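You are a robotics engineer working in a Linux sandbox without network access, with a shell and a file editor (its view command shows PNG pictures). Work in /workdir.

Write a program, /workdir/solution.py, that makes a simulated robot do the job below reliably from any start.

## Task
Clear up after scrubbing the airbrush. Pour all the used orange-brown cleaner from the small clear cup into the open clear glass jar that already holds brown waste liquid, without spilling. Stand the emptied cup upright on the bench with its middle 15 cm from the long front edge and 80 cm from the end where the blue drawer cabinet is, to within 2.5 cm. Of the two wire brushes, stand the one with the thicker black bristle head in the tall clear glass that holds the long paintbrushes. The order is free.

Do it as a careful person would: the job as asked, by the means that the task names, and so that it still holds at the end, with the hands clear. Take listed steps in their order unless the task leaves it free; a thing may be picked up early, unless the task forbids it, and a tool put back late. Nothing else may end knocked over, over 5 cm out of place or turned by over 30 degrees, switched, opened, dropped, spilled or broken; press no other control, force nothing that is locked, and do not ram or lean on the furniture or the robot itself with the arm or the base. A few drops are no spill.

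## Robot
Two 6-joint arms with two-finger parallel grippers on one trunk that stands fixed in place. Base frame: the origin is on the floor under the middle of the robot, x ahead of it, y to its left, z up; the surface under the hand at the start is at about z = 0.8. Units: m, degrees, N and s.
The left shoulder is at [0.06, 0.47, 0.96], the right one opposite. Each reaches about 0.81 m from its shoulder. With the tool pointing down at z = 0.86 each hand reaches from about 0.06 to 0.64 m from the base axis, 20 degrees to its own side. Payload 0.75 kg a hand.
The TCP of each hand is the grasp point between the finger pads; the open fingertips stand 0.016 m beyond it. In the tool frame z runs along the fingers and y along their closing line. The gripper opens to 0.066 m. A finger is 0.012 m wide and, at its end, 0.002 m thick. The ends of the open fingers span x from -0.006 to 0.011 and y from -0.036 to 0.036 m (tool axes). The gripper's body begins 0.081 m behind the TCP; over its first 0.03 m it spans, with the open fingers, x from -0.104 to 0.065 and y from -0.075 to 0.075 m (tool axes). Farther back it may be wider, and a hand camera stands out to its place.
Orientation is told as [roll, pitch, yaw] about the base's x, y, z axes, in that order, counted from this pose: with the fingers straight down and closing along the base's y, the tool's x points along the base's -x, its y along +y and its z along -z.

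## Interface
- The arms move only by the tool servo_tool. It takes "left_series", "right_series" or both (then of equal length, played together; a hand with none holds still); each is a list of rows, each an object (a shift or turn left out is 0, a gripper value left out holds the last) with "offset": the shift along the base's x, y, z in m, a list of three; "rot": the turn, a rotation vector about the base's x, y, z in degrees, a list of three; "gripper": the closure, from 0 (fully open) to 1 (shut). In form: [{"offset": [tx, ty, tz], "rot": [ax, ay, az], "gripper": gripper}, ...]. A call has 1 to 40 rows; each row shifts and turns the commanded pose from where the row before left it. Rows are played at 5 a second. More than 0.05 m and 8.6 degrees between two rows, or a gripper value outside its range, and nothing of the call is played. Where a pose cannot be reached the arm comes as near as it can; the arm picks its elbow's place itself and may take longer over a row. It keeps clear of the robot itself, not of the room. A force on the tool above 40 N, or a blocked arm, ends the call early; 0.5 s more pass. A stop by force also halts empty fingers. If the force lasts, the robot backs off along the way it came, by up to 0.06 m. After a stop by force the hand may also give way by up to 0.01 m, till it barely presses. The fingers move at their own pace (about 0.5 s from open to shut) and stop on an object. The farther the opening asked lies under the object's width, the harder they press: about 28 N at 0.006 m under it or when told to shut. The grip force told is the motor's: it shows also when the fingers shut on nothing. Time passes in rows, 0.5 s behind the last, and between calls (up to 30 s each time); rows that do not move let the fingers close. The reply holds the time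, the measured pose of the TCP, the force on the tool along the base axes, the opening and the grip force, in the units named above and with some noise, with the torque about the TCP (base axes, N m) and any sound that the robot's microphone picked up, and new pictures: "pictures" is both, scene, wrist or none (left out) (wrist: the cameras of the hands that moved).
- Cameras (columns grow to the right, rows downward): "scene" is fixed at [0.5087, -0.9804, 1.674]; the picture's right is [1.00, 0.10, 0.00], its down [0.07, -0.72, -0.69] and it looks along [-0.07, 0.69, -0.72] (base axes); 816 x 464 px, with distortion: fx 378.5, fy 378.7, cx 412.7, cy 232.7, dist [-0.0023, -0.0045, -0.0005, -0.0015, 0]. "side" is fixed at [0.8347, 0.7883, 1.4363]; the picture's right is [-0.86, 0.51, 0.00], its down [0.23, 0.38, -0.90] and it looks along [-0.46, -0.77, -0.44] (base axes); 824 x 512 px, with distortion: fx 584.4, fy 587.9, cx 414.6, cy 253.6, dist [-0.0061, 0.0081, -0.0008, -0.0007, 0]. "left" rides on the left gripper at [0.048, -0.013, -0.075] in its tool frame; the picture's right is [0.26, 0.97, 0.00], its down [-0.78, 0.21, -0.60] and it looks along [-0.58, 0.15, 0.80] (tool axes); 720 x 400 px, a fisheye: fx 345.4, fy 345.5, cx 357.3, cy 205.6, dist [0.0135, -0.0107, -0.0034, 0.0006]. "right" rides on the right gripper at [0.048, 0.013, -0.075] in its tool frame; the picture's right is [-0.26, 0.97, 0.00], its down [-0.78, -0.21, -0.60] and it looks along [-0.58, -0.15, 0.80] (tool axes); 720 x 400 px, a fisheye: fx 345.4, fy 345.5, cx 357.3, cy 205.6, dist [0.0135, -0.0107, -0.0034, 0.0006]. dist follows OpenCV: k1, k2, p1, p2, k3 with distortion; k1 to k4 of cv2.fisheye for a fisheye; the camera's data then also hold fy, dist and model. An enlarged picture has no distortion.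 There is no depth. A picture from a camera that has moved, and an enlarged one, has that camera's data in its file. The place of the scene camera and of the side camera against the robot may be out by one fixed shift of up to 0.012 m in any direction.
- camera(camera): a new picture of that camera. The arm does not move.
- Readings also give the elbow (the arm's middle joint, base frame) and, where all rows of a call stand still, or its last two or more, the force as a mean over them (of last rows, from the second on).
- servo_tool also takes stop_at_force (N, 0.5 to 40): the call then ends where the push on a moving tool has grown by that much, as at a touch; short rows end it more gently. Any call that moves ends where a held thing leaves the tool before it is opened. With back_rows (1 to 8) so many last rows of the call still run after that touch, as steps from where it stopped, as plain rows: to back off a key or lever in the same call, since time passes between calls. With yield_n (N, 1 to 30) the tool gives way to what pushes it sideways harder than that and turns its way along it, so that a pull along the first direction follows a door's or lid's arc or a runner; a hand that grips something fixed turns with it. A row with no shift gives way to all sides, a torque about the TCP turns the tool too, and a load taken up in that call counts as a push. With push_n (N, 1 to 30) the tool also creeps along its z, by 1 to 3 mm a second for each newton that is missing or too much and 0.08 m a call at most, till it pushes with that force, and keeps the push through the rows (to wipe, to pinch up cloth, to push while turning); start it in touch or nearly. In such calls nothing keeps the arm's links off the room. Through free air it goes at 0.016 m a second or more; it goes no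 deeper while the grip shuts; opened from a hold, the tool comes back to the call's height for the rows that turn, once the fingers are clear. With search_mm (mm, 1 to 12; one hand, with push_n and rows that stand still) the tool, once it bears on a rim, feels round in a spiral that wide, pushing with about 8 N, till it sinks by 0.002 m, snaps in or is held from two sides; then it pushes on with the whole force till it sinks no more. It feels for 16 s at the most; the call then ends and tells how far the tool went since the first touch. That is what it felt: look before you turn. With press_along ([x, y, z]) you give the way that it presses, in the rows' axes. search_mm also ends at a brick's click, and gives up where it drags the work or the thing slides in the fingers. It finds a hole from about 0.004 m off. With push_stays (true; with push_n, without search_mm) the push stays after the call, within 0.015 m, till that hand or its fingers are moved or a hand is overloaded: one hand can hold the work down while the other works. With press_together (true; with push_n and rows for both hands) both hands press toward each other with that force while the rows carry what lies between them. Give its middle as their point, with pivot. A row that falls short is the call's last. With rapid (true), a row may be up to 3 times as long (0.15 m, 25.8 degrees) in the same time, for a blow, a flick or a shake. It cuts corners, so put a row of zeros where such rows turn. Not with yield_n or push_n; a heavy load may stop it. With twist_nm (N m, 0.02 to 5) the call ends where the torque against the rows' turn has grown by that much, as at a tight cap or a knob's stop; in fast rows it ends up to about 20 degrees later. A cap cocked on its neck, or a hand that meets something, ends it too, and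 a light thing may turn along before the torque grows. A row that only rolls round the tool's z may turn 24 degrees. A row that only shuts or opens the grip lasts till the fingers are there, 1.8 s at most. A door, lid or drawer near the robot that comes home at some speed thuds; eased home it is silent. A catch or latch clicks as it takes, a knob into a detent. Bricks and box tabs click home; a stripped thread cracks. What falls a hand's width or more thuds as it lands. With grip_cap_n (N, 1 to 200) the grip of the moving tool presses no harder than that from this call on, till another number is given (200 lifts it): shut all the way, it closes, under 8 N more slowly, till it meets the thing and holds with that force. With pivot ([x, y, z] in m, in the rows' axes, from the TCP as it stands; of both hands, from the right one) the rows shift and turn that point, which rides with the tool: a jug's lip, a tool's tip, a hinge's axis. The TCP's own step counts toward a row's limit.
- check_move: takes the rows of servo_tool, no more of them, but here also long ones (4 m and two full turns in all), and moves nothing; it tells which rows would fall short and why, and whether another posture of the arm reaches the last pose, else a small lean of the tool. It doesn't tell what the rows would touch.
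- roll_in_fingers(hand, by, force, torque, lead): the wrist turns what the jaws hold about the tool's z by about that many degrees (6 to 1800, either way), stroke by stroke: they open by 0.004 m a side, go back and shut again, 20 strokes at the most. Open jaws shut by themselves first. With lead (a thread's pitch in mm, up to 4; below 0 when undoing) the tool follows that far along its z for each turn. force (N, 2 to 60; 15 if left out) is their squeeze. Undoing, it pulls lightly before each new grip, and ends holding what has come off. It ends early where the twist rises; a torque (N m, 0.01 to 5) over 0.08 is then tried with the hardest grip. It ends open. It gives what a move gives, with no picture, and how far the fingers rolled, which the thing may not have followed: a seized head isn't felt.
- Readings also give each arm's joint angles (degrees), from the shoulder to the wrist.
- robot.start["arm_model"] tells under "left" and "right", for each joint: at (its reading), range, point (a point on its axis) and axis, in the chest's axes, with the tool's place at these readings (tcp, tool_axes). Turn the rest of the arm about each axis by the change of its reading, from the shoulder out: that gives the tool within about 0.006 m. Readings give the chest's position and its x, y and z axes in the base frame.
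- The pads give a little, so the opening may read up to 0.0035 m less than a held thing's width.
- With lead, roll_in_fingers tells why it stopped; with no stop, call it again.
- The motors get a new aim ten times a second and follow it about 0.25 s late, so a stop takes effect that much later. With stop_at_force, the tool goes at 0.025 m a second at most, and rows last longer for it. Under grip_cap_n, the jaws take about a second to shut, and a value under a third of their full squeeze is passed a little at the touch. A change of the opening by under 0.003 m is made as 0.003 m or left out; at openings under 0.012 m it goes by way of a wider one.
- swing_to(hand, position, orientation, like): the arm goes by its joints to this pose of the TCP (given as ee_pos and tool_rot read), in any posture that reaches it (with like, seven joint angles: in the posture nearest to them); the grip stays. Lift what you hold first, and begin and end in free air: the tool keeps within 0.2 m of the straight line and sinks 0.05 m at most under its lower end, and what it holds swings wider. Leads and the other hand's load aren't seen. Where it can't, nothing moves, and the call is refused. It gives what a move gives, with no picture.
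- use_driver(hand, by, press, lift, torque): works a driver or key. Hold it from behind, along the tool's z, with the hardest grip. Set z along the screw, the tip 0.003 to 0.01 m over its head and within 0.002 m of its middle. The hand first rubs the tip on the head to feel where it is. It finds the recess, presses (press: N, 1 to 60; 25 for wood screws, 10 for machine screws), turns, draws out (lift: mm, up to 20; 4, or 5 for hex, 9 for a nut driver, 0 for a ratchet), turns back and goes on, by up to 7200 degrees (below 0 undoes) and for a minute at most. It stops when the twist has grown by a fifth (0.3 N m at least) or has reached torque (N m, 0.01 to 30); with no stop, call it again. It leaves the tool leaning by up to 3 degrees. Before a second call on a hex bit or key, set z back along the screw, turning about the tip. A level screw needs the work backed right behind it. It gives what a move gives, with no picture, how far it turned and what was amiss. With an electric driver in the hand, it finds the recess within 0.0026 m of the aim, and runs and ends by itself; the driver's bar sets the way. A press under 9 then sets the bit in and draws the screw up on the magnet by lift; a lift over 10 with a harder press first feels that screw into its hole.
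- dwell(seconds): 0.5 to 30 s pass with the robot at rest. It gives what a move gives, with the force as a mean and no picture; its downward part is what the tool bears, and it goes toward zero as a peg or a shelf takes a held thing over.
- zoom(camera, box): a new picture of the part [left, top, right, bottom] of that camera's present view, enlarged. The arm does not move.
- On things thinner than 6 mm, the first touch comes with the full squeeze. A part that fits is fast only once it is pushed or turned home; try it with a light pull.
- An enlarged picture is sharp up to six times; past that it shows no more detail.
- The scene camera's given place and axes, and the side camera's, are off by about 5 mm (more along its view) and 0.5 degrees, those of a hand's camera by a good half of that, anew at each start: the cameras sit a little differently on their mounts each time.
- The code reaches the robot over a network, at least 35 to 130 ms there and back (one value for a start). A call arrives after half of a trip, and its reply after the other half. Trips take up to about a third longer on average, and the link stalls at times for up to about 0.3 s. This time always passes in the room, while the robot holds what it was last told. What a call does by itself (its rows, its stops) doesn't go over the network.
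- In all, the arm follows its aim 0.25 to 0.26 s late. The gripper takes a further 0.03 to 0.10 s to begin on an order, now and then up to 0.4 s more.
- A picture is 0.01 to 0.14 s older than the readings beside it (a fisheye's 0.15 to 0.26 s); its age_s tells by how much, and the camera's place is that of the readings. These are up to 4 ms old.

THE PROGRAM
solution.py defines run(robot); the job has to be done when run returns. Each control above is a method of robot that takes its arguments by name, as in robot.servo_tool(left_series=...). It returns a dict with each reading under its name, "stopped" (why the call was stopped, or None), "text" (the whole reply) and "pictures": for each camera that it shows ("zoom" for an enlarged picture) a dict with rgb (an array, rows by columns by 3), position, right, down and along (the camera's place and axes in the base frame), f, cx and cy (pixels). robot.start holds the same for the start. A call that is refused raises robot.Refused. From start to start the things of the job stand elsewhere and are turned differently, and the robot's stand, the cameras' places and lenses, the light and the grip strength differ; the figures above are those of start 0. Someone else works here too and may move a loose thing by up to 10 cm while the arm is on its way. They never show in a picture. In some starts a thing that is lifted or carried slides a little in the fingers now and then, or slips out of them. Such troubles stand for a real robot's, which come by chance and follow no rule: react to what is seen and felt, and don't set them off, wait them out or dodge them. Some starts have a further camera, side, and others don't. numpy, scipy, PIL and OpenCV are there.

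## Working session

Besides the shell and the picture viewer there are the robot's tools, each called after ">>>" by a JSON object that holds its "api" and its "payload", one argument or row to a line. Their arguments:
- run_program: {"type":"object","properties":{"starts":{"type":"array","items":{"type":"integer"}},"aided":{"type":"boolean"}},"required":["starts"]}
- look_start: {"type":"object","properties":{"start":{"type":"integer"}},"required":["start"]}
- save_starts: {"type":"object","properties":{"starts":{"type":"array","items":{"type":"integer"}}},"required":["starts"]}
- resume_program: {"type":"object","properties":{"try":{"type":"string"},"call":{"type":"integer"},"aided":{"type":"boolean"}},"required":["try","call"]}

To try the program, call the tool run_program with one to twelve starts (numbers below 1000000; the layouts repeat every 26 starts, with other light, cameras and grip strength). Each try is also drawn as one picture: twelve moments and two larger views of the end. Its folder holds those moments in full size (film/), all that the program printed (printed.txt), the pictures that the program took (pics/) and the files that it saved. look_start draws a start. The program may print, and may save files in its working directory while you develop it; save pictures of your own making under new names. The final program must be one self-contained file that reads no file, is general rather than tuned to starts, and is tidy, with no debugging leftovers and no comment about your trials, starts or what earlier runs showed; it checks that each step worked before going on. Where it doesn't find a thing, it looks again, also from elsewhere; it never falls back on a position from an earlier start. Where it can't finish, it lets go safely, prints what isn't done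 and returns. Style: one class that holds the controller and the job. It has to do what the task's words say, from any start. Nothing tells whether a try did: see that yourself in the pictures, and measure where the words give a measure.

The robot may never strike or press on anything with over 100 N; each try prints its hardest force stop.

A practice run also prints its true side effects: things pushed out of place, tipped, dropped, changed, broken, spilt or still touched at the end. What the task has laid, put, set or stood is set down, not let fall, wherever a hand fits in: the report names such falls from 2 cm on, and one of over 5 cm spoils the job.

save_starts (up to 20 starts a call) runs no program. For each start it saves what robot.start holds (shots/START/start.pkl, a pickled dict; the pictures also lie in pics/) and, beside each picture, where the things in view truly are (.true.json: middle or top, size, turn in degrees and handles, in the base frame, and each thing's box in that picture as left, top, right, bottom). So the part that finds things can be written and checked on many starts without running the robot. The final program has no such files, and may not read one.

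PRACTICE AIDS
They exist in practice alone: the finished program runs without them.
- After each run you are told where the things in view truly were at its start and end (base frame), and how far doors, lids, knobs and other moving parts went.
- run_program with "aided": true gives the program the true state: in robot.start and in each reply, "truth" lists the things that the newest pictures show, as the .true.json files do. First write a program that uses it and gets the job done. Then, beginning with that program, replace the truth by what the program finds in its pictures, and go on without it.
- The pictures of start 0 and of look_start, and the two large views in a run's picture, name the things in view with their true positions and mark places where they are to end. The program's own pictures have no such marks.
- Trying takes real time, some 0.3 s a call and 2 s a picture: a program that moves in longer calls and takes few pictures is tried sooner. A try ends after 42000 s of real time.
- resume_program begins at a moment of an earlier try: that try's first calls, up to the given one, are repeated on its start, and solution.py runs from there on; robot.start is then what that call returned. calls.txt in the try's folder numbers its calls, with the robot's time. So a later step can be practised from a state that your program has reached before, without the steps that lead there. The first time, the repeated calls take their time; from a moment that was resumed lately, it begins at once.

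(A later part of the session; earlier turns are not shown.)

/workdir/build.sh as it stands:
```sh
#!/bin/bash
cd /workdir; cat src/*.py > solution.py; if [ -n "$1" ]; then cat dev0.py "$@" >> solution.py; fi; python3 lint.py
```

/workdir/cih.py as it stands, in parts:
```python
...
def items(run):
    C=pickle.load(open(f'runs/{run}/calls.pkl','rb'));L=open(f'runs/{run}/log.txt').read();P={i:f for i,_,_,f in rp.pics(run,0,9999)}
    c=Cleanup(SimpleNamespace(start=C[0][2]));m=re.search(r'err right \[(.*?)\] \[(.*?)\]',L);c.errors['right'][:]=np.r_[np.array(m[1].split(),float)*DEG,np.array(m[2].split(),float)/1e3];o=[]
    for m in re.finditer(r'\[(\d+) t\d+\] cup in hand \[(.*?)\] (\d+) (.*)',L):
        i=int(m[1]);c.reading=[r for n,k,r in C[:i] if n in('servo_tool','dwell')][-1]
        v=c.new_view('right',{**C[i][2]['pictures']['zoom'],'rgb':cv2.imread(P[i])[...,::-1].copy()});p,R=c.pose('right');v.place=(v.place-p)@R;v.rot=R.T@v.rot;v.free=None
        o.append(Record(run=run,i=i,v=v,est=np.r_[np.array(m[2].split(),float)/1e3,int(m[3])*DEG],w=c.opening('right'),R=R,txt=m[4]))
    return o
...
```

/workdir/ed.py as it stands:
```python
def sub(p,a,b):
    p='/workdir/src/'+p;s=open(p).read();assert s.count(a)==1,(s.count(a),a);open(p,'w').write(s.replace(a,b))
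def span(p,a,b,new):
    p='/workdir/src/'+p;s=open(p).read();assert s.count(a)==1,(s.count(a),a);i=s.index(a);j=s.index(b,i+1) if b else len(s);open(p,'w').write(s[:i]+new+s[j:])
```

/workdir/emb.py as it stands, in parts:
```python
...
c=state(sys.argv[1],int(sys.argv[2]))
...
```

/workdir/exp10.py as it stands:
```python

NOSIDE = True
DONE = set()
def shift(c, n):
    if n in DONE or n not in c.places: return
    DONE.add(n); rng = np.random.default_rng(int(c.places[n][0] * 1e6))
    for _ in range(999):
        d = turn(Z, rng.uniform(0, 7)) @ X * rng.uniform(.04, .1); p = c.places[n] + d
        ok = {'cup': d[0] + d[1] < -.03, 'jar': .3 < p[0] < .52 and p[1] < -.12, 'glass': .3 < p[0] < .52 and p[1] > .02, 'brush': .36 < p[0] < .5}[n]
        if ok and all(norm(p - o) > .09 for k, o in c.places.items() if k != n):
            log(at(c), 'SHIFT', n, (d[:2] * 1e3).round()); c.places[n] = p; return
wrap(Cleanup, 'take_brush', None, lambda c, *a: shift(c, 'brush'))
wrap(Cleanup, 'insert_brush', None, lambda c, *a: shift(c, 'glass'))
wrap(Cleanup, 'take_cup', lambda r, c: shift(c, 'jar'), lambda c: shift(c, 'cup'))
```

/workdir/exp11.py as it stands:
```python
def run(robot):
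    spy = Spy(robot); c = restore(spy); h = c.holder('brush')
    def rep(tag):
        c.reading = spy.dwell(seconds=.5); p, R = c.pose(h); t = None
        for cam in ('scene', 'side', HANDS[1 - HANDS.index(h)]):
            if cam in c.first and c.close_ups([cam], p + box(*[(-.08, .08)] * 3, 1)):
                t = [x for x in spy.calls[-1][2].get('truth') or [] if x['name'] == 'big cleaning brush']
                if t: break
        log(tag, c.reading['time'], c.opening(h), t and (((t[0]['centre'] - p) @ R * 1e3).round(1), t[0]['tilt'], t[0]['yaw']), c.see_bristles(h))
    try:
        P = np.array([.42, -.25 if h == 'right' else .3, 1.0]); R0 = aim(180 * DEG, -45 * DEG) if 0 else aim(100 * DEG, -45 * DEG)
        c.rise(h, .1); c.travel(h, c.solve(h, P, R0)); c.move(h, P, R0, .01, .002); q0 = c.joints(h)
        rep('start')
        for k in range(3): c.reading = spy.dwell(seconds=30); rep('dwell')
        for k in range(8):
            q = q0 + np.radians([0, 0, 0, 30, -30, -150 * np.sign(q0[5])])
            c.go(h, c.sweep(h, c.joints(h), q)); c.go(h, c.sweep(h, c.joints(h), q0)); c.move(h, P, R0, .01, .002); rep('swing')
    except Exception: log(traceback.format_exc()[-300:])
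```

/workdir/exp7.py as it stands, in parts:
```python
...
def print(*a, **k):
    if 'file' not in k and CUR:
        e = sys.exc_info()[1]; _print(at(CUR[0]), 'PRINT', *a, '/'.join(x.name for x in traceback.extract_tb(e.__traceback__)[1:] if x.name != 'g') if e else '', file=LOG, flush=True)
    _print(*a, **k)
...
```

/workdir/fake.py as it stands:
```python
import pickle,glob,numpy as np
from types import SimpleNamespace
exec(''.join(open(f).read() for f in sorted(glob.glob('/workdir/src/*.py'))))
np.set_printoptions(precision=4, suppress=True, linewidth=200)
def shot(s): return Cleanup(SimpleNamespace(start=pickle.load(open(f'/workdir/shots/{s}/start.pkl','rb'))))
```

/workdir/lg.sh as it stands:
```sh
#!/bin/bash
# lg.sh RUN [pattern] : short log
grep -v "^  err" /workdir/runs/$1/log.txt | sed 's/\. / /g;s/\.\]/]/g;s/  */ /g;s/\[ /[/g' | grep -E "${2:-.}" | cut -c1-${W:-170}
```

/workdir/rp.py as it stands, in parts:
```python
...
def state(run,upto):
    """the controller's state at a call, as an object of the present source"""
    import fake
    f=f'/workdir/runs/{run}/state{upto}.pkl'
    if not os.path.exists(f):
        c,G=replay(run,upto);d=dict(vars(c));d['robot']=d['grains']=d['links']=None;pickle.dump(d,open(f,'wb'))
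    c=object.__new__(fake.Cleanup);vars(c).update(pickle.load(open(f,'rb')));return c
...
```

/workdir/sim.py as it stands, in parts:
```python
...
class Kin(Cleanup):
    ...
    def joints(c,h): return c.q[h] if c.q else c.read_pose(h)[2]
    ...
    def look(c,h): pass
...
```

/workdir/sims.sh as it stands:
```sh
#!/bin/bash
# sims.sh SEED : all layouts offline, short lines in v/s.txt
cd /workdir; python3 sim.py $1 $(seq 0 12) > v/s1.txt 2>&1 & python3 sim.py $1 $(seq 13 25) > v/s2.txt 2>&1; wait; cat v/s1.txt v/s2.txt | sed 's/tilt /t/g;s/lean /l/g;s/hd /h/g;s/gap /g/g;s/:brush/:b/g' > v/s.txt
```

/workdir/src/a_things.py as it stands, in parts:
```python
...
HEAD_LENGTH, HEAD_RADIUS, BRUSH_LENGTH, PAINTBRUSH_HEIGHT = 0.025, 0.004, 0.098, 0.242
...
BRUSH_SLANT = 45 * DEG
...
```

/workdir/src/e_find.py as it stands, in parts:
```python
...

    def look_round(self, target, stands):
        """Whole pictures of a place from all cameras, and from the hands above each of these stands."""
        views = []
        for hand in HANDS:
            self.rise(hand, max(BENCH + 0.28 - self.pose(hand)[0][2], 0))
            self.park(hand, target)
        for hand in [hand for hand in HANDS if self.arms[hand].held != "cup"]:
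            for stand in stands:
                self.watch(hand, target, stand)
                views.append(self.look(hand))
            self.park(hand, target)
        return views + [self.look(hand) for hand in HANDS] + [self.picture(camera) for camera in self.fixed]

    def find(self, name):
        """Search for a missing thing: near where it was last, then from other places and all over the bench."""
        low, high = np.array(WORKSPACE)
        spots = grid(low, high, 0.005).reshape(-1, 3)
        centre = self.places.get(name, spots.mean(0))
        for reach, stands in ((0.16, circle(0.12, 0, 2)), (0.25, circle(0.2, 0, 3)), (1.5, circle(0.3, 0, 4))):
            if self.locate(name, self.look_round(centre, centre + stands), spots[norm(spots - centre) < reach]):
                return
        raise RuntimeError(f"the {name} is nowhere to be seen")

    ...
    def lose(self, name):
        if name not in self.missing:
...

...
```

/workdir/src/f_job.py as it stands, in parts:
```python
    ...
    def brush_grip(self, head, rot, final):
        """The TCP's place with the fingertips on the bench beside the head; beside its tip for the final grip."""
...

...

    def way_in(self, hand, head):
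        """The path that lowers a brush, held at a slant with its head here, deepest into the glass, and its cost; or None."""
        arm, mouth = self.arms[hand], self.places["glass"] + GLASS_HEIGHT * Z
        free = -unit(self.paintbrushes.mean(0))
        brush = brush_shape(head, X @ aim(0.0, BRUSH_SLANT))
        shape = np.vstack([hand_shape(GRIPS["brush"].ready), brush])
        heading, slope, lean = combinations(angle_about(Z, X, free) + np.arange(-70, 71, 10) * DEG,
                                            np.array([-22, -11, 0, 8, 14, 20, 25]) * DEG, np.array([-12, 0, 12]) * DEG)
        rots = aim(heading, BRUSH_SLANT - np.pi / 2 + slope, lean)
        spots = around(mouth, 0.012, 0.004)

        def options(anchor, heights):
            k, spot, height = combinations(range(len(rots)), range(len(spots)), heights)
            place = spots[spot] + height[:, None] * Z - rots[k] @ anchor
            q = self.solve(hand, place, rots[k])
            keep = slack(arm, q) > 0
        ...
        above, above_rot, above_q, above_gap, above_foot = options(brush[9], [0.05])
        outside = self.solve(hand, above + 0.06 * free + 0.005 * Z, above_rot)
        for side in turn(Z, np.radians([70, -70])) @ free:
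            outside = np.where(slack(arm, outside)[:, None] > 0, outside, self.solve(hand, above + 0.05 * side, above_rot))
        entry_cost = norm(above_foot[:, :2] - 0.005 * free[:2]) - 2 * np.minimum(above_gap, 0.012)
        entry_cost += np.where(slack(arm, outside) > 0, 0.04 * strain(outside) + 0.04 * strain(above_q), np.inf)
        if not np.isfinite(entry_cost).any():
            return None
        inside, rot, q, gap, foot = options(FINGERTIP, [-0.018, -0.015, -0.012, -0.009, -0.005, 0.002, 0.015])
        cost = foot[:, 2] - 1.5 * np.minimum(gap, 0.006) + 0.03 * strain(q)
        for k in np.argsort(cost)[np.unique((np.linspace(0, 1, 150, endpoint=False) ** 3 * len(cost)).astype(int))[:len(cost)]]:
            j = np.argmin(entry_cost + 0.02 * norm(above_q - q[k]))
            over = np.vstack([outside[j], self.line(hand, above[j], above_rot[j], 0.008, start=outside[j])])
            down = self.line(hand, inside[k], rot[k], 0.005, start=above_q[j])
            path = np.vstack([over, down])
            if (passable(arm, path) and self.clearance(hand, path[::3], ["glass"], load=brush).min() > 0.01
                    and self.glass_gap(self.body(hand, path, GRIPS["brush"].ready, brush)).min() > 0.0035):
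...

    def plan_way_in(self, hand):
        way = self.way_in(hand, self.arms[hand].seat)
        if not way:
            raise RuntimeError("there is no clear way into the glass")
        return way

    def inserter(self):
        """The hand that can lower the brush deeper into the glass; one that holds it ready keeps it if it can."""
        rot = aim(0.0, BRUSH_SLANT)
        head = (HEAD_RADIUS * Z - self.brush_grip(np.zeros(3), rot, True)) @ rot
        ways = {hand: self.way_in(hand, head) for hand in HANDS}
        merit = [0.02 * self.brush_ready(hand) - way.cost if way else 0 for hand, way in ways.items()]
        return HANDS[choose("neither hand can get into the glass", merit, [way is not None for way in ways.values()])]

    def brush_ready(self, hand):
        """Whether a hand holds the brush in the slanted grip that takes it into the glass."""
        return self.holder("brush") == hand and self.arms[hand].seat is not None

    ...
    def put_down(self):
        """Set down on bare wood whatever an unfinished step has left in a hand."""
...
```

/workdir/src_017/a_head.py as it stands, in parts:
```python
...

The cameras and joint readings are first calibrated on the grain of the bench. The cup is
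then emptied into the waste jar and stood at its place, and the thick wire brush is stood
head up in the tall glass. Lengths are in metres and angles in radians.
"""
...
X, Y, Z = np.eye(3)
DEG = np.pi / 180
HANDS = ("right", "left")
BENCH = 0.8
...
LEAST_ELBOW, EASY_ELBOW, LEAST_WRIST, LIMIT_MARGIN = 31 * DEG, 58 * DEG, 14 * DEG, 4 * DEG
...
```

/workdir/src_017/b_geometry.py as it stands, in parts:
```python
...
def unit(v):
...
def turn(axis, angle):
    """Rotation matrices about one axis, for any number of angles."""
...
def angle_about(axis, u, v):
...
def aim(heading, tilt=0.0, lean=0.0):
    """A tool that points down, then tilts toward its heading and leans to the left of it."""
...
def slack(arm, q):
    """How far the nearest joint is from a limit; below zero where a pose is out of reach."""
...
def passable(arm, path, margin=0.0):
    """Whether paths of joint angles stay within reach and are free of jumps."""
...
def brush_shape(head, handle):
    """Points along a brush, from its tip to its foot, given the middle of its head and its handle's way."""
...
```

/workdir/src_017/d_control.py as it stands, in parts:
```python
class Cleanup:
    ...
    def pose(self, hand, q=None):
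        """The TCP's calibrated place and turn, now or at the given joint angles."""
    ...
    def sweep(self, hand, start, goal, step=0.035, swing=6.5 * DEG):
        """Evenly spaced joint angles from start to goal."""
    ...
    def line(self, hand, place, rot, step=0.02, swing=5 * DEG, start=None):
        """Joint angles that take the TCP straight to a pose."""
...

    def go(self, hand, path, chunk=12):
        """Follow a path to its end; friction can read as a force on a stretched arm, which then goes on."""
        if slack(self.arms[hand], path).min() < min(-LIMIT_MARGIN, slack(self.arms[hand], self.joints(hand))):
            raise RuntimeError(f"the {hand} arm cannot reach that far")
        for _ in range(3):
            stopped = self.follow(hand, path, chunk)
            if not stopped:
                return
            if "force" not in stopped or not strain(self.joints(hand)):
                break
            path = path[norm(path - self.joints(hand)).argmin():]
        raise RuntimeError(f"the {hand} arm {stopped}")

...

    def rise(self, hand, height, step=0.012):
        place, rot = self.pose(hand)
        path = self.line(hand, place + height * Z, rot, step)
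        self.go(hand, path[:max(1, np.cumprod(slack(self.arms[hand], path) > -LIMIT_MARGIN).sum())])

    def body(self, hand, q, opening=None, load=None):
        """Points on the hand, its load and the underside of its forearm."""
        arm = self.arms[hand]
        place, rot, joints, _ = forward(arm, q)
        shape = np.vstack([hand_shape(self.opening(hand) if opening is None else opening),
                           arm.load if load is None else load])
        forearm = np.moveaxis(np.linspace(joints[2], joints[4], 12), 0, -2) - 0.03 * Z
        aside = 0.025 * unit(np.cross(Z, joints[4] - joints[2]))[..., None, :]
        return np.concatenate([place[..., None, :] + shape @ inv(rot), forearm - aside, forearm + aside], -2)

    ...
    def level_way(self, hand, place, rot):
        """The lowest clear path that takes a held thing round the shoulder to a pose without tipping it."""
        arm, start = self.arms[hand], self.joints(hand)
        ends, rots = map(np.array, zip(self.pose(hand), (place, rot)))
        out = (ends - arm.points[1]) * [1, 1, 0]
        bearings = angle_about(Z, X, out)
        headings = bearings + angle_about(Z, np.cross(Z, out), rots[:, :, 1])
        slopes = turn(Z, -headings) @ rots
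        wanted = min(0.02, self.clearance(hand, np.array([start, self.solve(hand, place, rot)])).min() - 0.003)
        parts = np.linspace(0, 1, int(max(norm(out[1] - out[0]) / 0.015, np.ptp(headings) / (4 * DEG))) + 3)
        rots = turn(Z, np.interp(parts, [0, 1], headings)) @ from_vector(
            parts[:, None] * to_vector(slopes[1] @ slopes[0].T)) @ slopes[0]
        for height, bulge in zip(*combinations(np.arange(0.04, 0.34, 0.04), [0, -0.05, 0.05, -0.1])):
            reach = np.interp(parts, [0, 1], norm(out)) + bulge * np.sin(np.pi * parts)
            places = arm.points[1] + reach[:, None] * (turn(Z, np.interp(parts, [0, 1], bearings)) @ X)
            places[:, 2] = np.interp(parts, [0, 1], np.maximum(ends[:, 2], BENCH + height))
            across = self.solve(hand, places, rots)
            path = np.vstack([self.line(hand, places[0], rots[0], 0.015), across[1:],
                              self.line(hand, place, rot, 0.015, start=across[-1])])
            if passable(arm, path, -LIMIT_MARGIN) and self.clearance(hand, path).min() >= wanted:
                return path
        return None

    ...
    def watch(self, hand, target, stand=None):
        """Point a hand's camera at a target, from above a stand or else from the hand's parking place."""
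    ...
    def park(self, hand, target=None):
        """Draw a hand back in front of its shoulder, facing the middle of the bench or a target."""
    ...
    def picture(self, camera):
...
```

```bash
cd /workdir && cat emb.py rp.py t30.py && ./lg.sh 018_start96 'PRINT|sides|SHIFT|seized|release|STOP' | head -50
```

```text
# python3 emb.py RUN CALL devfile : build solution.py with the controller's state at that call embedded
import sys,pickle,base64,zlib,subprocess,numpy as np
from rp import state
c=state(sys.argv[1],int(sys.argv[2]))
d={k:v for k,v in vars(c).items() if k in('arms','errors','tints','goal','places','missing','paintbrushes','handle')}
d['bare']=(c.bare[::4,::4]*1e3).clip(0,255).astype(np.uint8)
open('v/emb.py','w').write(f'''
import base64,zlib
def restore(robot):
    c=Cleanup(robot);d=pickle.loads(zlib.decompress(base64.b64decode({base64.b64encode(zlib.compress(pickle.dumps(d)))!r})))
    for k in('errors','tints'): d[k]={{**getattr(c,k),**d[k]}}
    for h in HANDS: d['arms'][h]=Record(**{{**vars(c.arms[h]),**vars(d['arms'][h])}})
    vars(c).update(d);c.plane=grid((0.12,-1.1),(0.82,0.8),.0015)[::4,::4];c.bare=c.bare/1e3
    for k in('scene','side','left','right'):
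        try: c.errors.setdefault(k,np.zeros(15));c.tints.setdefault(k,1.);c.first[k]=c.picture(k)
        except robot.Refused: del c.errors[k]
    return c
''')
subprocess.run(['./build.sh','v/emb.py',*sys.argv[3:]])
# replay a recorded dev run offline with that run's own solution.py (or the present one)
import pickle,glob,cv2,os,numpy as np
class Halt(BaseException): pass
class Replay:
    class Refused(Exception): pass
    def __init__(s,run,upto):
        s.C=pickle.load(open(f'/workdir/runs/{run}/calls.pkl','rb'));s.start=s.C[0][2];s.i=0;s.upto=upto
        s.fs=[f for f in sorted(glob.glob(f'/workdir/runs/{run}/pics/*.png')) if '/000_' not in f]
    def __getattr__(s,n):
        def f(**k):
            s.i+=1
            if s.i>s.upto or s.i>=len(s.C): raise Halt()
            m,kk,r=s.C[s.i]
            if m!=n: print('diverged at',s.i,m,n);raise Halt()
            if n in('camera','zoom'): r={**r,'pictures':{c:{**p,'rgb':cv2.imread(s.fs.pop(0))[...,::-1].copy()} for c,p in r['pictures'].items()}}
            return r
        return f
def replay(run,upto=10**9,own=True,hook=None):
    G={'__name__':'sol'};os.chdir('/workdir/v');exec(compile(open(f'/workdir/runs/{run}/solution.py' if own else '/workdir/solution.py').read(),'sol','exec'),G)
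    if hook: hook(G)
    try: G['run'](Replay(run,upto))
    except Halt: pass
    os.chdir('/workdir');return G['CUR'][0],G
def state(run,upto):
    """the controller's state at a call, as an object of the present source"""
    import fake
    f=f'/workdir/runs/{run}/state{upto}.pkl'
    if not os.path.exists(f):
        c,G=replay(run,upto);d=dict(vars(c));d['robot']=d['grains']=d['links']=None;pickle.dump(d,open(f,'wb'))
    c=object.__new__(fake.Cleanup);vars(c).update(pickle.load(open(f,'rb')));return c
def pics(run,a,b):
    C=pickle.load(open(f'/workdir/runs/{run}/calls.pkl','rb'));fs=[f for f in sorted(glob.glob(f'/workdir/runs/{run}/pics/*.png')) if '/000_' not in f]
    return [(i,k['camera'],n,f) for (i,n,k),f in zip([(i,n,k) for i,(n,k,r) in enumerate(C) if n in('camera','zoom')],fs) if a<=i<=b]
if __name__=='__main__':
    import sys
    from mont import mont
    P=pics(sys.argv[1],int(sys.argv[2]),int(sys.argv[3]));P=[p for p in P if not sys.argv[4:] or p[1] in sys.argv[4:]];print([p[:3] for p in P]);mont([p[3] for p in P],'v/a.png',4,460)
import glob,pickle,json,re,sys
from fake import *
import rp
def truth(n):
    f=glob.glob(f'shots/{n%26}/pics/*scene.true.json')[0]
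    T=json.load(open(f))
    return T
RUNS=[r.split('/')[1] for r in sorted(glob.glob('runs/*/state5[78].pkl'))]
def st(r): return rp.state(r,int(re.findall(r'state(5[78])',glob.glob(f'/workdir/runs/{r}/state5[78].pkl')[0])[0]))
def head(c):
    # the brush lies at a fixed place against the bench
    cands=[np.array([x,y,BENCH]) for x in (.3975,.4475) for y in (-.05,0)]
    f=[best_fit('brush',c.views,p,.014) for p in cands]
    return max(f,key=lambda f:f.score)
if __name__=='__main__':
    H={}
    spots=grid(*WORKSPACE,0.005).reshape(-1,3)
    for r in RUNS:
        c=st(r);h=head(c);H[r]=h.spot
        s=dark_spots(c.views,spots+HEAD_RADIUS*Z);P=peaks(spots,s,.025,40)
        d=norm(spots[P]-h.spot);k=d.argmin()
        print(r,h.spot[:2],round(h.score,2),'rank',k,'off',(d[k]*1e3).round(),s[P][[0,5,k,19]].round(2),flush=True)
    pickle.dump(H,open('v/heads.pkl','wb'))
 sides [144 150 156 162 174 180 186 192 222 228 234 240 252 258 264 270]
[78 t91] SHIFT brush [45 33]
[92 t178] PRINT Trouble: the brush is no longer where it was stand_brush/fetch_brush/take_brush/confirm
[159 t282] seized right brush w 0.0074
[167 t305] release right w 0.0074
[199 t351] seized left brush w 0.0078
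[199 t351] SHIFT glass [-39 49]
[204 t354] PRINT Trouble: the glass is no longer where it was stand_brush/insert_brush/confirm
 sides [84 90 96 102 138 144 150 156 162 168 174 180 186 192 198 228 234 240 258 264 270]
[244 t422] PRINT Trouble: neither hand can get into the glass stand_brush/fetch_brush/inserter/choose
[250 t430] PRINT Trouble: neither hand can get into the glass stand_brush/fetch_brush/inserter/choose
[256 t435] PRINT Trouble: neither hand can get into the glass stand_brush/fetch_brush/inserter/choose
[262 t440] PRINT Trouble: neither hand can get into the glass stand_brush/fetch_brush/inserter/choose
[266 t440] SHIFT cup [-27 -91]
[272 t454] release left w 0.0076
[288 t472] PRINT Trouble: the cup is no longer where it was empty_cup/take_cup/confirm
[353 t568] seized right cup w 0.0352
[354 t568] SHIFT jar [-14 38]
[359 t572] PRINT Trouble: the jar is no longer where it was empty_cup/confirm
[362 t580] PRINT Trouble: there is no clear way to carry the cup review/find/look_round/park/carry
[364 t584] PRINT Trouble: the right arm cannot reach that far review/find/look_round/rise/go
[366 t588] PRINT Trouble: the right arm cannot reach that far review/find/look_round/rise/go
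[366 t588] PRINT Trouble: there is no clear way to carry the cup stand_cup/set_cup_down/carry
[368 t593] PRINT Trouble: there is no clear way to carry the cup stand_cup/set_cup_down/carry
[370 t597] PRINT Trouble: there is no clear way to carry the cup stand_cup/set_cup_down/carry
[372 t602] PRINT Trouble: there is no clear way to carry the cup stand_cup/set_cup_down/carry
[372 t602] PRINT Trouble: there is no clear way to carry the cup clear_hands/put_down/set_cup_down/carry
[374 t606] PRINT Trouble: there is no clear way to carry the cup clear_hands/put_down/set_cup_down/carry
[376 t610] PRINT Trouble: there is no clear way to carry the cup clear_hands/put_down/set_cup_down/carry
[376 t610] PRINT Not done: standing the brush in the glass; emptying the cup; standing the cup at its place; clearing the hands 
```

```bash
cd /workdir && cat sim.py && ls runs | tail -20 && nproc
```

```text
# kinematic stand-in for the robot, to test planning offline
from fake import *
import os,json,sys,time,traceback
class Kin(Cleanup):
    def __init__(c,s,rng=None):
        st=pickle.load(open(f'shots/{s}/start.pkl','rb'));c.q=None;c.w={h:.066 for h in HANDS}
        super().__init__(SimpleNamespace(start=st,dwell=lambda **k:st,Refused=KeyError));c.q={h:c.read_pose(h)[2] for h in HANDS};T={}
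        for f in glob.glob(f'shots/{s}/pics/*.true.json'):
            for t in json.load(open(f))['things']: T[t['name']]=t
        top=np.array(T['front bench strip']['top']);c.goal=top+.01*X;d=top-[.38,-.15,.8];c.rows=0;c.out=[];c.high=0
        c.places={'cup':np.array([.667,-.152,.8])+d,'brush':np.array([.448,-.05,.8])+d,'jar':np.r_[T['waste jar']['centre'][:2],.8],'glass':np.r_[T['tall glass']['centre'][:2],.8]};c.handle=-X;yaw=T['tall glass']['yaw']
        if rng:
            n=rng.choice(list(c.places));c.out.append(n)
            while 1:
                p=c.places[n]+turn(Z,rng.uniform(0,7))@X*rng.uniform(.04,.1)
                if p[0]>.29+d[0]+(.07 if n=='brush' else 0) and p[0]<(.72 if n=='cup' else .53)+d[0] and all(norm(p-o)>.08 for k,o in c.places.items() if k!=n) and (n=='brush' or norm(p-c.goal)>.08): break
            c.places[n]=p
            if n=='glass': yaw=rng.uniform(0,360)
            if n=='brush': c.handle=turn(Z,rng.uniform(0,7))@X
        c.paintbrushes=turn(Z,(yaw+np.array([18,49,97,134])[:,None]+[-5,5]).ravel()*DEG)@X
        c.plane=grid((.12,-1.1),(.82,.8),.0015);P=c.plane-d;m=(P[...,0]>.24)&(P[...,0]<.545)&(P[...,1]>-.95)&(P[...,1]<.65)
        c.bare=cv2.distanceTransform(m.astype(np.uint8),cv2.DIST_L2,3)*.0015
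    def joints(c,h): return c.q[h] if c.q else c.read_pose(h)[2]
    def opening(c,h): return c.w[h]
    def grip(c,h,o,force=200): c.w[h]=o or (.035 if force==6 else .0076)
    def follow(c,h,path,chunk=12,**k): c.q[h]=path[-1];c.rows+=len(path);c.el=min(getattr(c,'el',999),path[:,2].min()/DEG)
    def look(c,h): pass
    def confirm(c,*a,**k): pass
    def see_cup_in_hand(c,h): return True
    def see_brush_in_hand(c,h):
        if os.environ.get('SLIDE') and not hasattr(c,'slid'): c.slid=1;c.arms[h].seat=None;c.out.append('SLID');raise KeyError
    def see_bristles(c,h): return 0
    def see_brush_in_glass(c,*h): return True
    def seize(c,h,n,sh):
        R=c.pose(h)[1];c.out.append(f'{h[0]}:{n} tilt {np.arcsin(-R[2,0])/DEG:.0f} lean {np.arcsin(R[2,1])/DEG:.0f} hd {angle_about(Z,Y,R[:,1])/DEG:.0f} gap {c.clearance(h,c.q[h],["bench",n])*1e3:.0f} e{c.el:.0f}');c.el=999;super().seize(h,n,sh)
    def pouring_path(c,h):
        q=super().pouring_path(h);R=c.pose(h,q)[1];t=f'skew {np.arccos(min(1,abs(R[0,:,1]@unit(to_vector(R[5]@R[0].T)))))/DEG:.0f} jargap {c.clearance(h,q,["bench","glass","brush"],load=np.zeros((0,3))).min()*1e3:.0f}'
        if t!=c.out[-1]: c.out.append(t)
        return q
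    def release(c,h,spot):
        p,R=c.pose(h)
        c.out.append(f'fall {(p+R@c.arms[h].load[-1])[2]*100-81.3:.1f} gap {c.glass_gap(c.body(h,c.q[h],.0135)).min()*1e3:.1f}' if spot is c.places['glass'] else f'at {spot[:2].round(2)}');c.out[-1]+=f' e{c.el:.0f}';c.el=999;super().release(h,spot)
if __name__=='__main__':
    rng=np.random.default_rng(int(sys.argv[1])) if int(sys.argv[1]) else None
    for s in map(int,sys.argv[2:]) if sys.argv[2:] else range(26):
        c=Kin(s,rng);t=time.time()
        for h in HANDS: c.park(h)
        for f in (c.stand_brush,c.empty_cup,c.stand_cup):
            try:
                try: f()
                except KeyError: f()
            except RuntimeError as e:
                c.out.append('FAIL '+str(e)+' '+'/'.join(x.name for x in traceback.extract_tb(e.__traceback__)[1:]))
                for a in c.arms.values():
                    if a.held=='brush': a.held=None;a.load=np.zeros((0,3))
        print(s,' | '.join(c.out),c.rows,f'{time.time()-t:.0f}s',flush=True)
    import resource;print('MB',resource.getrusage(0).ru_maxrss/1e3)
014_start68
015_start38
015_start40
015_start41
015_start44
015_start45
015_start46
015_start47
015_start50
016_start45
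016_start46
017_start45
017_start46
018_start102
018_start73
018_start75
018_start77
018_start82
018_start96
019_start102
2
```

```bash
cd /workdir && python3 - <<'E'
s=open('exp11.py').read()
s=s.replace("        for k in range(3): c.reading = spy.dwell(seconds=30); rep('dwell')\n","")
s=s.replace("for k in range(8):","for k in (.25,.25,.25,.5,.5,1):")
s=s.replace("c.go(h, c.sweep(h, c.joints(h), q)); c.go(h, c.sweep(h, c.joints(h), q0))","c.go(h, c.sweep(h, c.joints(h), q, .035*k, 6.5*DEG*k), 18); c.go(h, c.sweep(h, c.joints(h), q0, .035*k, 6.5*DEG*k), 18)").replace("rep('swing')","rep(f'swing {k}')")
open('exp11.py','w').write(s)
E
OMP_NUM_THREADS=1 python3 emb.py 018_start102 198 exp11.py
```

```text
(no output)
```

>>> {"api": "resume_program", "payload": {
  "try": "018_start102",
  "call": 198,
  "aided": true
}}

```text
start 102: the program ran to its end; ended at 549 s after 70 calls; force stops 0; side effects: none; picture: runs/020_start102/film.png
truly, at the start (base frame, m): small plastic cup middle [0.667, -0.102, 0.816], turned -90.0 degrees; waste jar middle [0.394, -0.239, 0.847], turned -20.0 degrees; front bench strip top [0.38, -0.1, 0.8], turned -90.0 degrees; big cleaning brush middle [0.412, 0.0, 0.804], turned -90.0 degrees; tall glass middle [0.428, 0.139, 0.875], turned 22.0 degrees; art brush middle [0.41, 0.147, 0.924], turned 116.0 degrees; art brush middle [0.417, 0.158, 0.926], turned 120.0 degrees; art brush middle [0.435, 0.16, 0.926], turned 72.0 degrees; art brush middle [0.444, 0.152, 0.926], turned 40.0 degrees
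truly, at the end (base frame, m): small plastic cup middle [0.667, -0.102, 0.816], turned -90.0 degrees; waste jar middle [0.394, -0.239, 0.847], turned -20.0 degrees; front bench strip top [0.38, -0.1, 0.8], turned -90.0 degrees; big cleaning brush middle [0.442, 0.032, 0.804], turned -169.0 degrees; tall glass middle [0.428, 0.139, 0.875], turned 22.0 degrees; small cleaning brush middle [0.624, -0.167, 0.803], turned -51.0 degrees; wooden clay tool middle [0.674, -0.249, 0.805], turned -94.0 degrees; airbrush handle middle [0.607, -0.026, 0.806], turned -6.0 degrees; steel pick middle [0.681, -0.267, 0.803], turned -85.0 degrees; sculpting spatula middle [0.689, -0.277, 0.802], turned -84.0 degrees; waste jar cap middle [0.58, -0.44, 0.806], turned -90.0 degrees; airbrush body middle [0.656, -0.047, 0.808], turned 101.0 degrees; paper towel middle [0.675, -0.081, 0.803], its own corners [[0.55, 0.056, 0.8], [0.547, -0.198, 0.8], [0.799, -0.227, 0.8], [0.794, 0.04, 0.833]], 100% lying open; blue paintbrush middle [0.689, -0.186, 0.803], turned -58.0 degrees; pliers handle middle [0.704, -0.298, 0.806], turned to -0.0 degrees (shut 0.0, open 28.0); pliers middle [0.697, -0.313, 0.805], turned -73.0 degrees
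truly, parts that move: pliers handle turns from 0 (shut) to 28 (open) degrees: -0 at the start, -0 to -0 on the way, -0 at the end
```

```bash
cd /workdir && cat runs/020_start102/log.txt; cat runs/019_start102/log.txt
```

```text
start 365.9 0.0076 (array([-25.8,  -1.3,  39.9]), 180, -170.0) 0.0076
swing 0.25 420.4 0.0076 (array([-24.8,  -0.6,  40.1]), 180, 170.0) 0.007500000000000001
swing 0.25 472.7 0.0076 (array([-24.1,  -1.9,  42.2]), 178, 171.0) 0.0063
swing 0.25 527.1 0.0076 (array([-24.3,  -1.3,  44. ]), 178, 172.0) 0.0059
   STOP call 70 stopped in row 18 (right hand): the held thing left the tool; the commanded pose is now the measured one
                 ~~~~^^^^^^^^^^^^^^^^^^^^^^^^^^^^^^^^^^^^^^^^^^^^^^^^^^^^^^^
  File "solution.py", line 679, in go
    raise RuntimeError(f"the {hand} arm {stopped}")
RuntimeError: the right arm stopped in row 18 (right hand): the held thing left the tool; the commanded pose is now the measured one

start 367.1 0.0076 (array([-25.1,  -1.3,  40. ]), 180, -170.0) 0.0077
dwell 399.1 0.0076 (array([-25.4,  -1.8,  39.5]), 180, -170.0) 0.0074
dwell 431.1 0.0076 (array([-24.9,  -1.2,  39.5]), 180, -170.0) 0.007500000000000001
dwell 463.3 0.0076 (array([-25.5,  -1.1,  40.2]), 180, -170.0) 0.0074
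swing 480.7 0.0076 (array([-25.3,  -1. ,  39.4]), 180, -170.0) 0.0077
swing 498.1 0.0076 (array([-24.7,  -0.8,  42.9]), 179, 171.0) 0.0064
swing 515.5 0.0076 (array([-23.1,  -1.5,  46.6]), 176, 172.0) 0.0036000000000000003
   STOP call 57 stopped in row 10 (right hand): the held thing left the tool; the commanded pose is now the measured one
e(h, P, R0, .01, .002); rep('swing')
    ~~~~^^^^^^^^^^^^^^^^^^^^^^^^^^^^^^^
  File "solution.py", line 679, in go
    raise RuntimeError(f"the {hand} arm {stopped}")
RuntimeError: the right arm stopped in row 10 (right hand): the held thing left the tool; the commanded pose is now the measured one
```

```bash
cd /workdir && ./build.sh && cat > t40.py <<'E'
from fake import *
import rp
for k in (359,362,366):
    c=rp.state('018_start96',k);h='right';a=c.arms[h]
    print(k,c.pose(h)[0],(c.joints(h)/DEG).round(),slack(a,c.joints(h))/DEG,c.missing,{n:p[:2].round(3) for n,p in c.places.items()})
print((a.limits/DEG).T.round())
E
OMP_NUM_THREADS=1 timeout 570 python3 t40.py
```

```text
Trouble: the brush is no longer where it was.
Trouble: the glass is no longer where it was.
Trouble: neither hand can get into the glass.
Trouble: neither hand can get into the glass.
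Trouble: neither hand can get into the glass.
Trouble: neither hand can get into the glass.
Trouble: the cup is no longer where it was.
Trouble: the jar is no longer where it was.
359 [ 0.6607 -0.1015  0.8749] [32. 54. 48. -3. 37.  4.] 11.751000743572042 ['jar'] {'jar': array([ 0.492, -0.293]), 'glass': array([0.501, 0.151]), 'brush': array([0.321, 0.447])}
Trouble: the brush is no longer where it was.
Trouble: the glass is no longer where it was.
Trouble: neither hand can get into the glass.
Trouble: neither hand can get into the glass.
Trouble: neither hand can get into the glass.
Trouble: neither hand can get into the glass.
Trouble: the cup is no longer where it was.
Trouble: the jar is no longer where it was.
Trouble: there is no clear way to carry the cup.
362 [ 0.6645 -0.098   0.9853] [32. 55. 24. -1. 59.  2.] -6.534202286030696 ['jar'] {'jar': array([ 0.492, -0.293]), 'glass': array([0.501, 0.151]), 'brush': array([0.321, 0.447])}
Trouble: the brush is no longer where it was.
Trouble: the glass is no longer where it was.
Trouble: neither hand can get into the glass.
Trouble: neither hand can get into the glass.
Trouble: neither hand can get into the glass.
Trouble: neither hand can get into the glass.
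Trouble: the cup is no longer where it was.
Trouble: the jar is no longer where it was.
Trouble: there is no clear way to carry the cup.
Trouble: the right arm cannot reach that far.
Trouble: the right arm cannot reach that far.
Trouble: there is no clear way to carry the cup.
366 [ 0.665  -0.0976  0.9853] [32. 56. 23. -2. 59.  2.] -7.521071020197888 ['jar'] {'jar': array([ 0.492, -0.293]), 'glass': array([0.501, 0.151]), 'brush': array([0.321, 0.447])}
[[-171. -100.   31. -171.   14. -171.]
 [ 171.   66.  174.  171.  122.  171.]]
```

```bash
cd /workdir && rm -rf src_020 && cp -r src src_020 && python3 - <<'E'
from ed import *
span('d_control.py','    def rise(self','    def body(self','''    def rise(self, hand, height, step=0.012):
        """Lift the hand straight up; where its reach ends, go on at a slope toward the shoulder."""
        arm, (start, rot) = self.arms[hand], self.pose(hand)
        for way in (Z, Z + 0.7 * unit((arm.points[1] - start) * [1, 1, 0])):
            place = self.pose(hand)[0]
            path = self.line(hand, place + (start[2] + height - place[2]) * way, rot, step)
            reached = np.cumprod(slack(arm, path) > self.least_slack(hand)).sum()
            if reached:
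                self.go(hand, path[:reached])
            if reached == len(path):
                break

''')
sub('d_control.py','''    def go(self, hand, path, chunk=12):''','''    def least_slack(self, hand):
        """A move may use up the margin at the joints' limits; an arm that is past it may come back."""
        return min(-LIMIT_MARGIN, slack(self.arms[hand], self.joints(hand)) - DEG)

    def go(self, hand, path, chunk=12):''')
sub('d_control.py','''< min(-LIMIT_MARGIN, slack(self.arms[hand], self.joints(hand))):''','''< self.least_slack(hand):''')
sub('d_control.py','''passable(arm, path, -LIMIT_MARGIN) and self''','''passable(arm, path, self.least_slack(hand)) and self''')
span('e_find.py','    def look_round(self','    def find(self','''    def look_round(self, target, stands):
        """Whole pictures of a place from the fixed cameras, and from the empty hands above each of these stands."""
        views = []
        for hand in HANDS:
            self.rise(hand, max(BENCH + 0.28 - self.pose(hand)[0][2], 0))
            self.park(hand, target)
        for hand in [hand for hand in HANDS if not self.arms[hand].held]:
            for stand in [*stands, None]:
                self.watch(hand, target, stand)
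                views.append(self.look(hand))
        return views + [self.picture(camera) for camera in self.fixed]

''')
span('f_job.py','''        merit = [0.02 * self.brush_ready(hand)''','    def brush_ready(self','''        merit = {hand: 0.02 * self.brush_ready(hand) - way.cost for hand, way in ways.items() if way}
        if not merit:
            self.put_down()
            self.lose("glass")
            raise RuntimeError("the paintbrushes seem to bar the glass")
        return max(merit, key=merit.get)

''')
sub('a_head.py','''The cameras and joint readings are first calibrated on the grain of the bench. The cup is
then emptied into the waste jar and stood at its place, and the thick wire brush is stood
head up in the tall glass. Lengths are in metres and angles in radians.''','''The cameras and joint readings are first calibrated on the grain of the bench. The thick wire
brush is then stood head up in the tall glass, and the cup is emptied into the waste jar and
stood at its place. Lengths are in metres and angles in radians.''')
E
./build.sh; cat > t41.py <<'E'
# how often is there no way into the glass?
from sim import *
rng=np.random.default_rng(int(sys.argv[1]))
rot = aim(0.0, BRUSH_SLANT)
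for s in range(26):
    c=Kin(s);g0=c.places['glass'].copy();P0=c.paintbrushes.copy()
    head = (HEAD_RADIUS * Z - c.brush_grip(np.zeros(3), rot, True)) @ rot
    o=[]
    for k in range(4):
        c.places['glass']=g0+(k>0)*turn(Z,rng.uniform(0,7))@X*rng.uniform(.04,.1)
        c.paintbrushes=np.vstack([P0@turn(Z,a*DEG).T for a in (-5,5)])
        w=[c.way_in(h,head) for h in HANDS]
        o.append(f"{c.places['glass'][:2].round(2)}"+'/'.join('--' if not x else f'{(c.pose(h,x.down[-1])[0]+c.pose(h,x.down[-1])[1]@brush_shape(head,X@rot)[-1])[2]*100-81.3:.1f}' for h,x in zip(HANDS,w)))
    print(s,round(angle_about(Z,X,P0.mean(0))/DEG),*o,flush=True)
E
export OMP_NUM_THREADS=1; (timeout 560 python3 t41.py 1 > v/w1.txt &  timeout 560 python3 t41.py 2 > v/w2.txt; wait); cat v/w1.txt; grep -e '--/--' v/w2.txt
```

```text
0 33 [0.41 0.07]4.6/4.6 [0.46 0.16]6.5/4.6 [0.37 0.13]5.0/4.6 [0.46 0.04]5.0/5.1
1 -99 [0.37 0.14]--/4.6 [0.41 0.08]--/4.6 [0.31 0.21]--/4.6 [0.34 0.2 ]--/4.6
2 38 [0.37 0.1 ]4.4/4.4 [0.38 0.15]5.0/4.4 [0.4  0.05]4.4/4.6 [0.27 0.07]4.4/4.4
3 86 [0.49 0.25]--/4.6 [0.44 0.22]--/4.6 [0.53 0.34]--/4.6 [0.45 0.23]--/4.6
4 146 [0.43 0.25]--/5.3 [0.39 0.17]6.5/6.6 [0.5  0.27]--/-- [0.39 0.25]--/4.6
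5 -66 [0.47 0.22]--/4.6 [0.44 0.17]--/4.6 [0.54 0.19]--/4.6 [0.39 0.19]--/4.6
6 85 [0.48 0.09]5.1/6.5 [0.49 0.  ]5.1/6.5 [0.5  0.18]--/5.1 [0.49 0.14]6.5/6.4
7 19 [0.5  0.24]--/4.6 [0.57 0.23]--/4.6 [0.48 0.28]--/4.6 [0.48 0.16]6.5/4.6
8 131 [0.31 0.14]5.1/4.4 [0.31 0.22]6.5/4.4 [0.39 0.08]5.1/-- [0.34 0.2 ]6.5/5.1
9 13 [0.46 0.15]6.5/4.6 [0.44 0.12]5.0/4.6 [0.46 0.06]5.0/4.6 [0.54 0.11]6.5/4.6
10 -153 [0.45 0.19]--/4.4 [0.48 0.15]--/5.1 [0.49 0.17]--/5.1 [0.49 0.16]--/5.1
11 17 [0.44 0.11]5.0/4.6 [0.45 0.06]5.0/4.6 [0.4  0.13]5.0/4.6 [0.42 0.18]6.5/4.6
12 -32 [0.38 0.18]6.5/4.6 [0.31 0.22]--/4.6 [0.37 0.12]6.5/4.6 [0.46 0.17]6.5/4.6
13 -6 [0.32 0.09]5.1/4.6 [0.28 0.06]4.6/4.6 [0.36 0.13]5.0/4.6 [0.31 0.14]5.0/4.6
14 -49 [0.37 0.18]--/4.4 [0.38 0.13]6.5/4.6 [0.32 0.21]--/4.4 [0.37 0.11]6.5/4.6
15 -8 [0.43 0.17]6.5/4.6 [0.45 0.11]6.3/4.6 [0.37 0.17]6.5/4.6 [0.47 0.21]7.2/4.6
16 -22 [0.39 0.07]5.0/4.6 [0.35 0.13]6.3/4.6 [0.47 0.11]6.5/4.6 [0.45 0.01]5.0/4.6
17 -37 [0.43 0.19]--/4.6 [0.44 0.12]6.5/4.4 [0.49 0.22]--/4.4 [0.43 0.24]--/4.4
18 -153 [0.51 0.15]--/5.1 [0.47 0.22]--/4.4 [0.46 0.12]--/5.1 [0.56 0.18]--/6.4
19 54 [0.4  0.03]4.6/5.1 [0.46 0.1 ]5.1/5.1 [0.42 0.09]5.1/4.6 [0.4  0.12]5.1/4.6
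20 -141 [0.39 0.04]--/4.6 [ 0.36 -0.03]--/5.1 [0.33 0.01]--/4.5 [0.3  0.08]--/4.5
21 -7 [0.37 0.07]5.1/4.6 [0.4  0.02]5.0/4.6 [0.36 0.01]4.6/4.6 [0.31 0.1 ]5.0/4.6
22 129 [0.38 0.21]6.5/5.1 [0.43 0.24]--/5.3 [0.41 0.15]6.5/-- [0.39 0.3 ]--/4.4
23 -47 [0.43 0.17]--/4.4 [0.47 0.21]--/4.4 [0.5  0.15]--/4.4 [0.49 0.12]--/4.4
24 96 [0.43 0.14]5.0/5.1 [0.49 0.15]6.5/6.5 [0.37 0.17]5.1/4.6 [0.46 0.18]6.7/5.1
25 -134 [0.43 0.19]--/4.4 [0.49 0.14]--/5.1 [0.51 0.17]--/5.1 [0.4  0.14]--/4.4
4 146 [0.43 0.25]--/5.3 [0.42 0.19]6.5/6.6 [0.37 0.22]6.5/4.6 [0.5  0.24]--/--
```

```bash
cd /workdir && cat > t42.py <<'E'
import fake,inspect,textwrap
from sim import *
rot = aim(0.0, BRUSH_SLANT)
src=open('src/f_job.py').read();src=textwrap.dedent(src[src.index('    def way_in'):src.index('    def plan_way_in')])
V={'base':src,'wide':src.replace('np.arange(-70, 71, 10)','np.arange(-110, 111, 10)'),'high':src.replace('0.002, 0.015]','0.002, 0.015, 0.035]'),
'lean':src.replace('[-12, 0, 12]','[-24,-12, 0, 12,24]')}
V['wh']=V['wide'].replace('0.002, 0.015]','0.002, 0.015, 0.035]')
V['whl']=V['wh'].replace('[-12, 0, 12]','[-24,-12, 0, 12,24]')
for s,g,w in [(4,(.5,.27),5),(4,(.5,.24),5),(4,(.53,.25),5),(18,(.6,.15),5),(18,(.51,.15),20),(18,(.55,.08),10),(22,(.47,.21),10)]:
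    c=Kin(s);c.places['glass'][:2]=g;c.paintbrushes=np.vstack([c.paintbrushes@turn(Z,a*DEG).T for a in (-w,w)])
    head = (HEAD_RADIUS * Z - c.brush_grip(np.zeros(3), rot, True)) @ rot;o=[]
    for n,t in V.items():
        G=dict(globals());exec(t,G);t0=time.time();w=[G['way_in'](c,h,head) for h in HANDS]
        o.append(n+' '+'/'.join('--' if not x else f'{(c.pose(h,x.down[-1])[0]+c.pose(h,x.down[-1])[1]@brush_shape(head,X@rot)[-1])[2]*100-81.3:.1f}' for h,x in zip(HANDS,w))+f' {time.time()-t0:.1f}s')
    print(s,g,*o,sep=' | ',flush=True)
E
OMP_NUM_THREADS=1 python3 t42.py
```

```text
4 | (0.5, 0.27) | base --/-- 0.4s | wide --/-- 1.0s | high --/-- 0.5s | lean --/-- 0.6s | wh --/8.5 1.1s | whl --/8.5 1.6s
4 | (0.5, 0.24) | base --/-- 0.3s | wide --/6.9 0.8s | high --/-- 0.4s | lean --/-- 0.5s | wh --/6.9 0.8s | whl --/6.9 1.3s
4 | (0.53, 0.25) | base --/-- 0.3s | wide --/-- 0.6s | high --/-- 0.3s | lean --/-- 0.4s | wh --/-- 0.7s | whl --/-- 1.0s
18 | (0.6, 0.15) | base --/6.5 0.3s | wide --/6.5 0.5s | high --/6.5 0.3s | lean --/6.5 0.4s | wh --/6.5 0.6s | whl --/6.5 0.9s
18 | (0.51, 0.15) | base --/6.4 0.4s | wide --/6.4 0.7s | high --/6.4 0.5s | lean --/6.4 0.7s | wh --/6.4 0.7s | whl --/6.4 1.1s
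18 | (0.55, 0.08) | base --/6.5 0.3s | wide --/6.5 0.6s | high --/6.5 0.3s | lean --/6.5 0.5s | wh --/6.5 0.6s | whl --/6.5 1.0s
22 | (0.47, 0.21) | base --/-- 0.6s | wide --/6.8 1.0s | high --/-- 0.8s | lean --/-- 0.8s | wh --/6.8 1.3s | whl --/6.8 1.9s
```

```bash
cd /workdir && export OMP_NUM_THREADS=1 && ./build.sh && timeout 570 ./sims.sh 0; grep -c . v/s.txt; grep FAIL v/s.txt | cut -c1-300; head -3 v/s.txt; ./build.sh exp7.py exp10.py
```

```text
20
Traceback (most recent call last):
  File "/workdir/sim.py", line 50, in <module>
    try: f()
```

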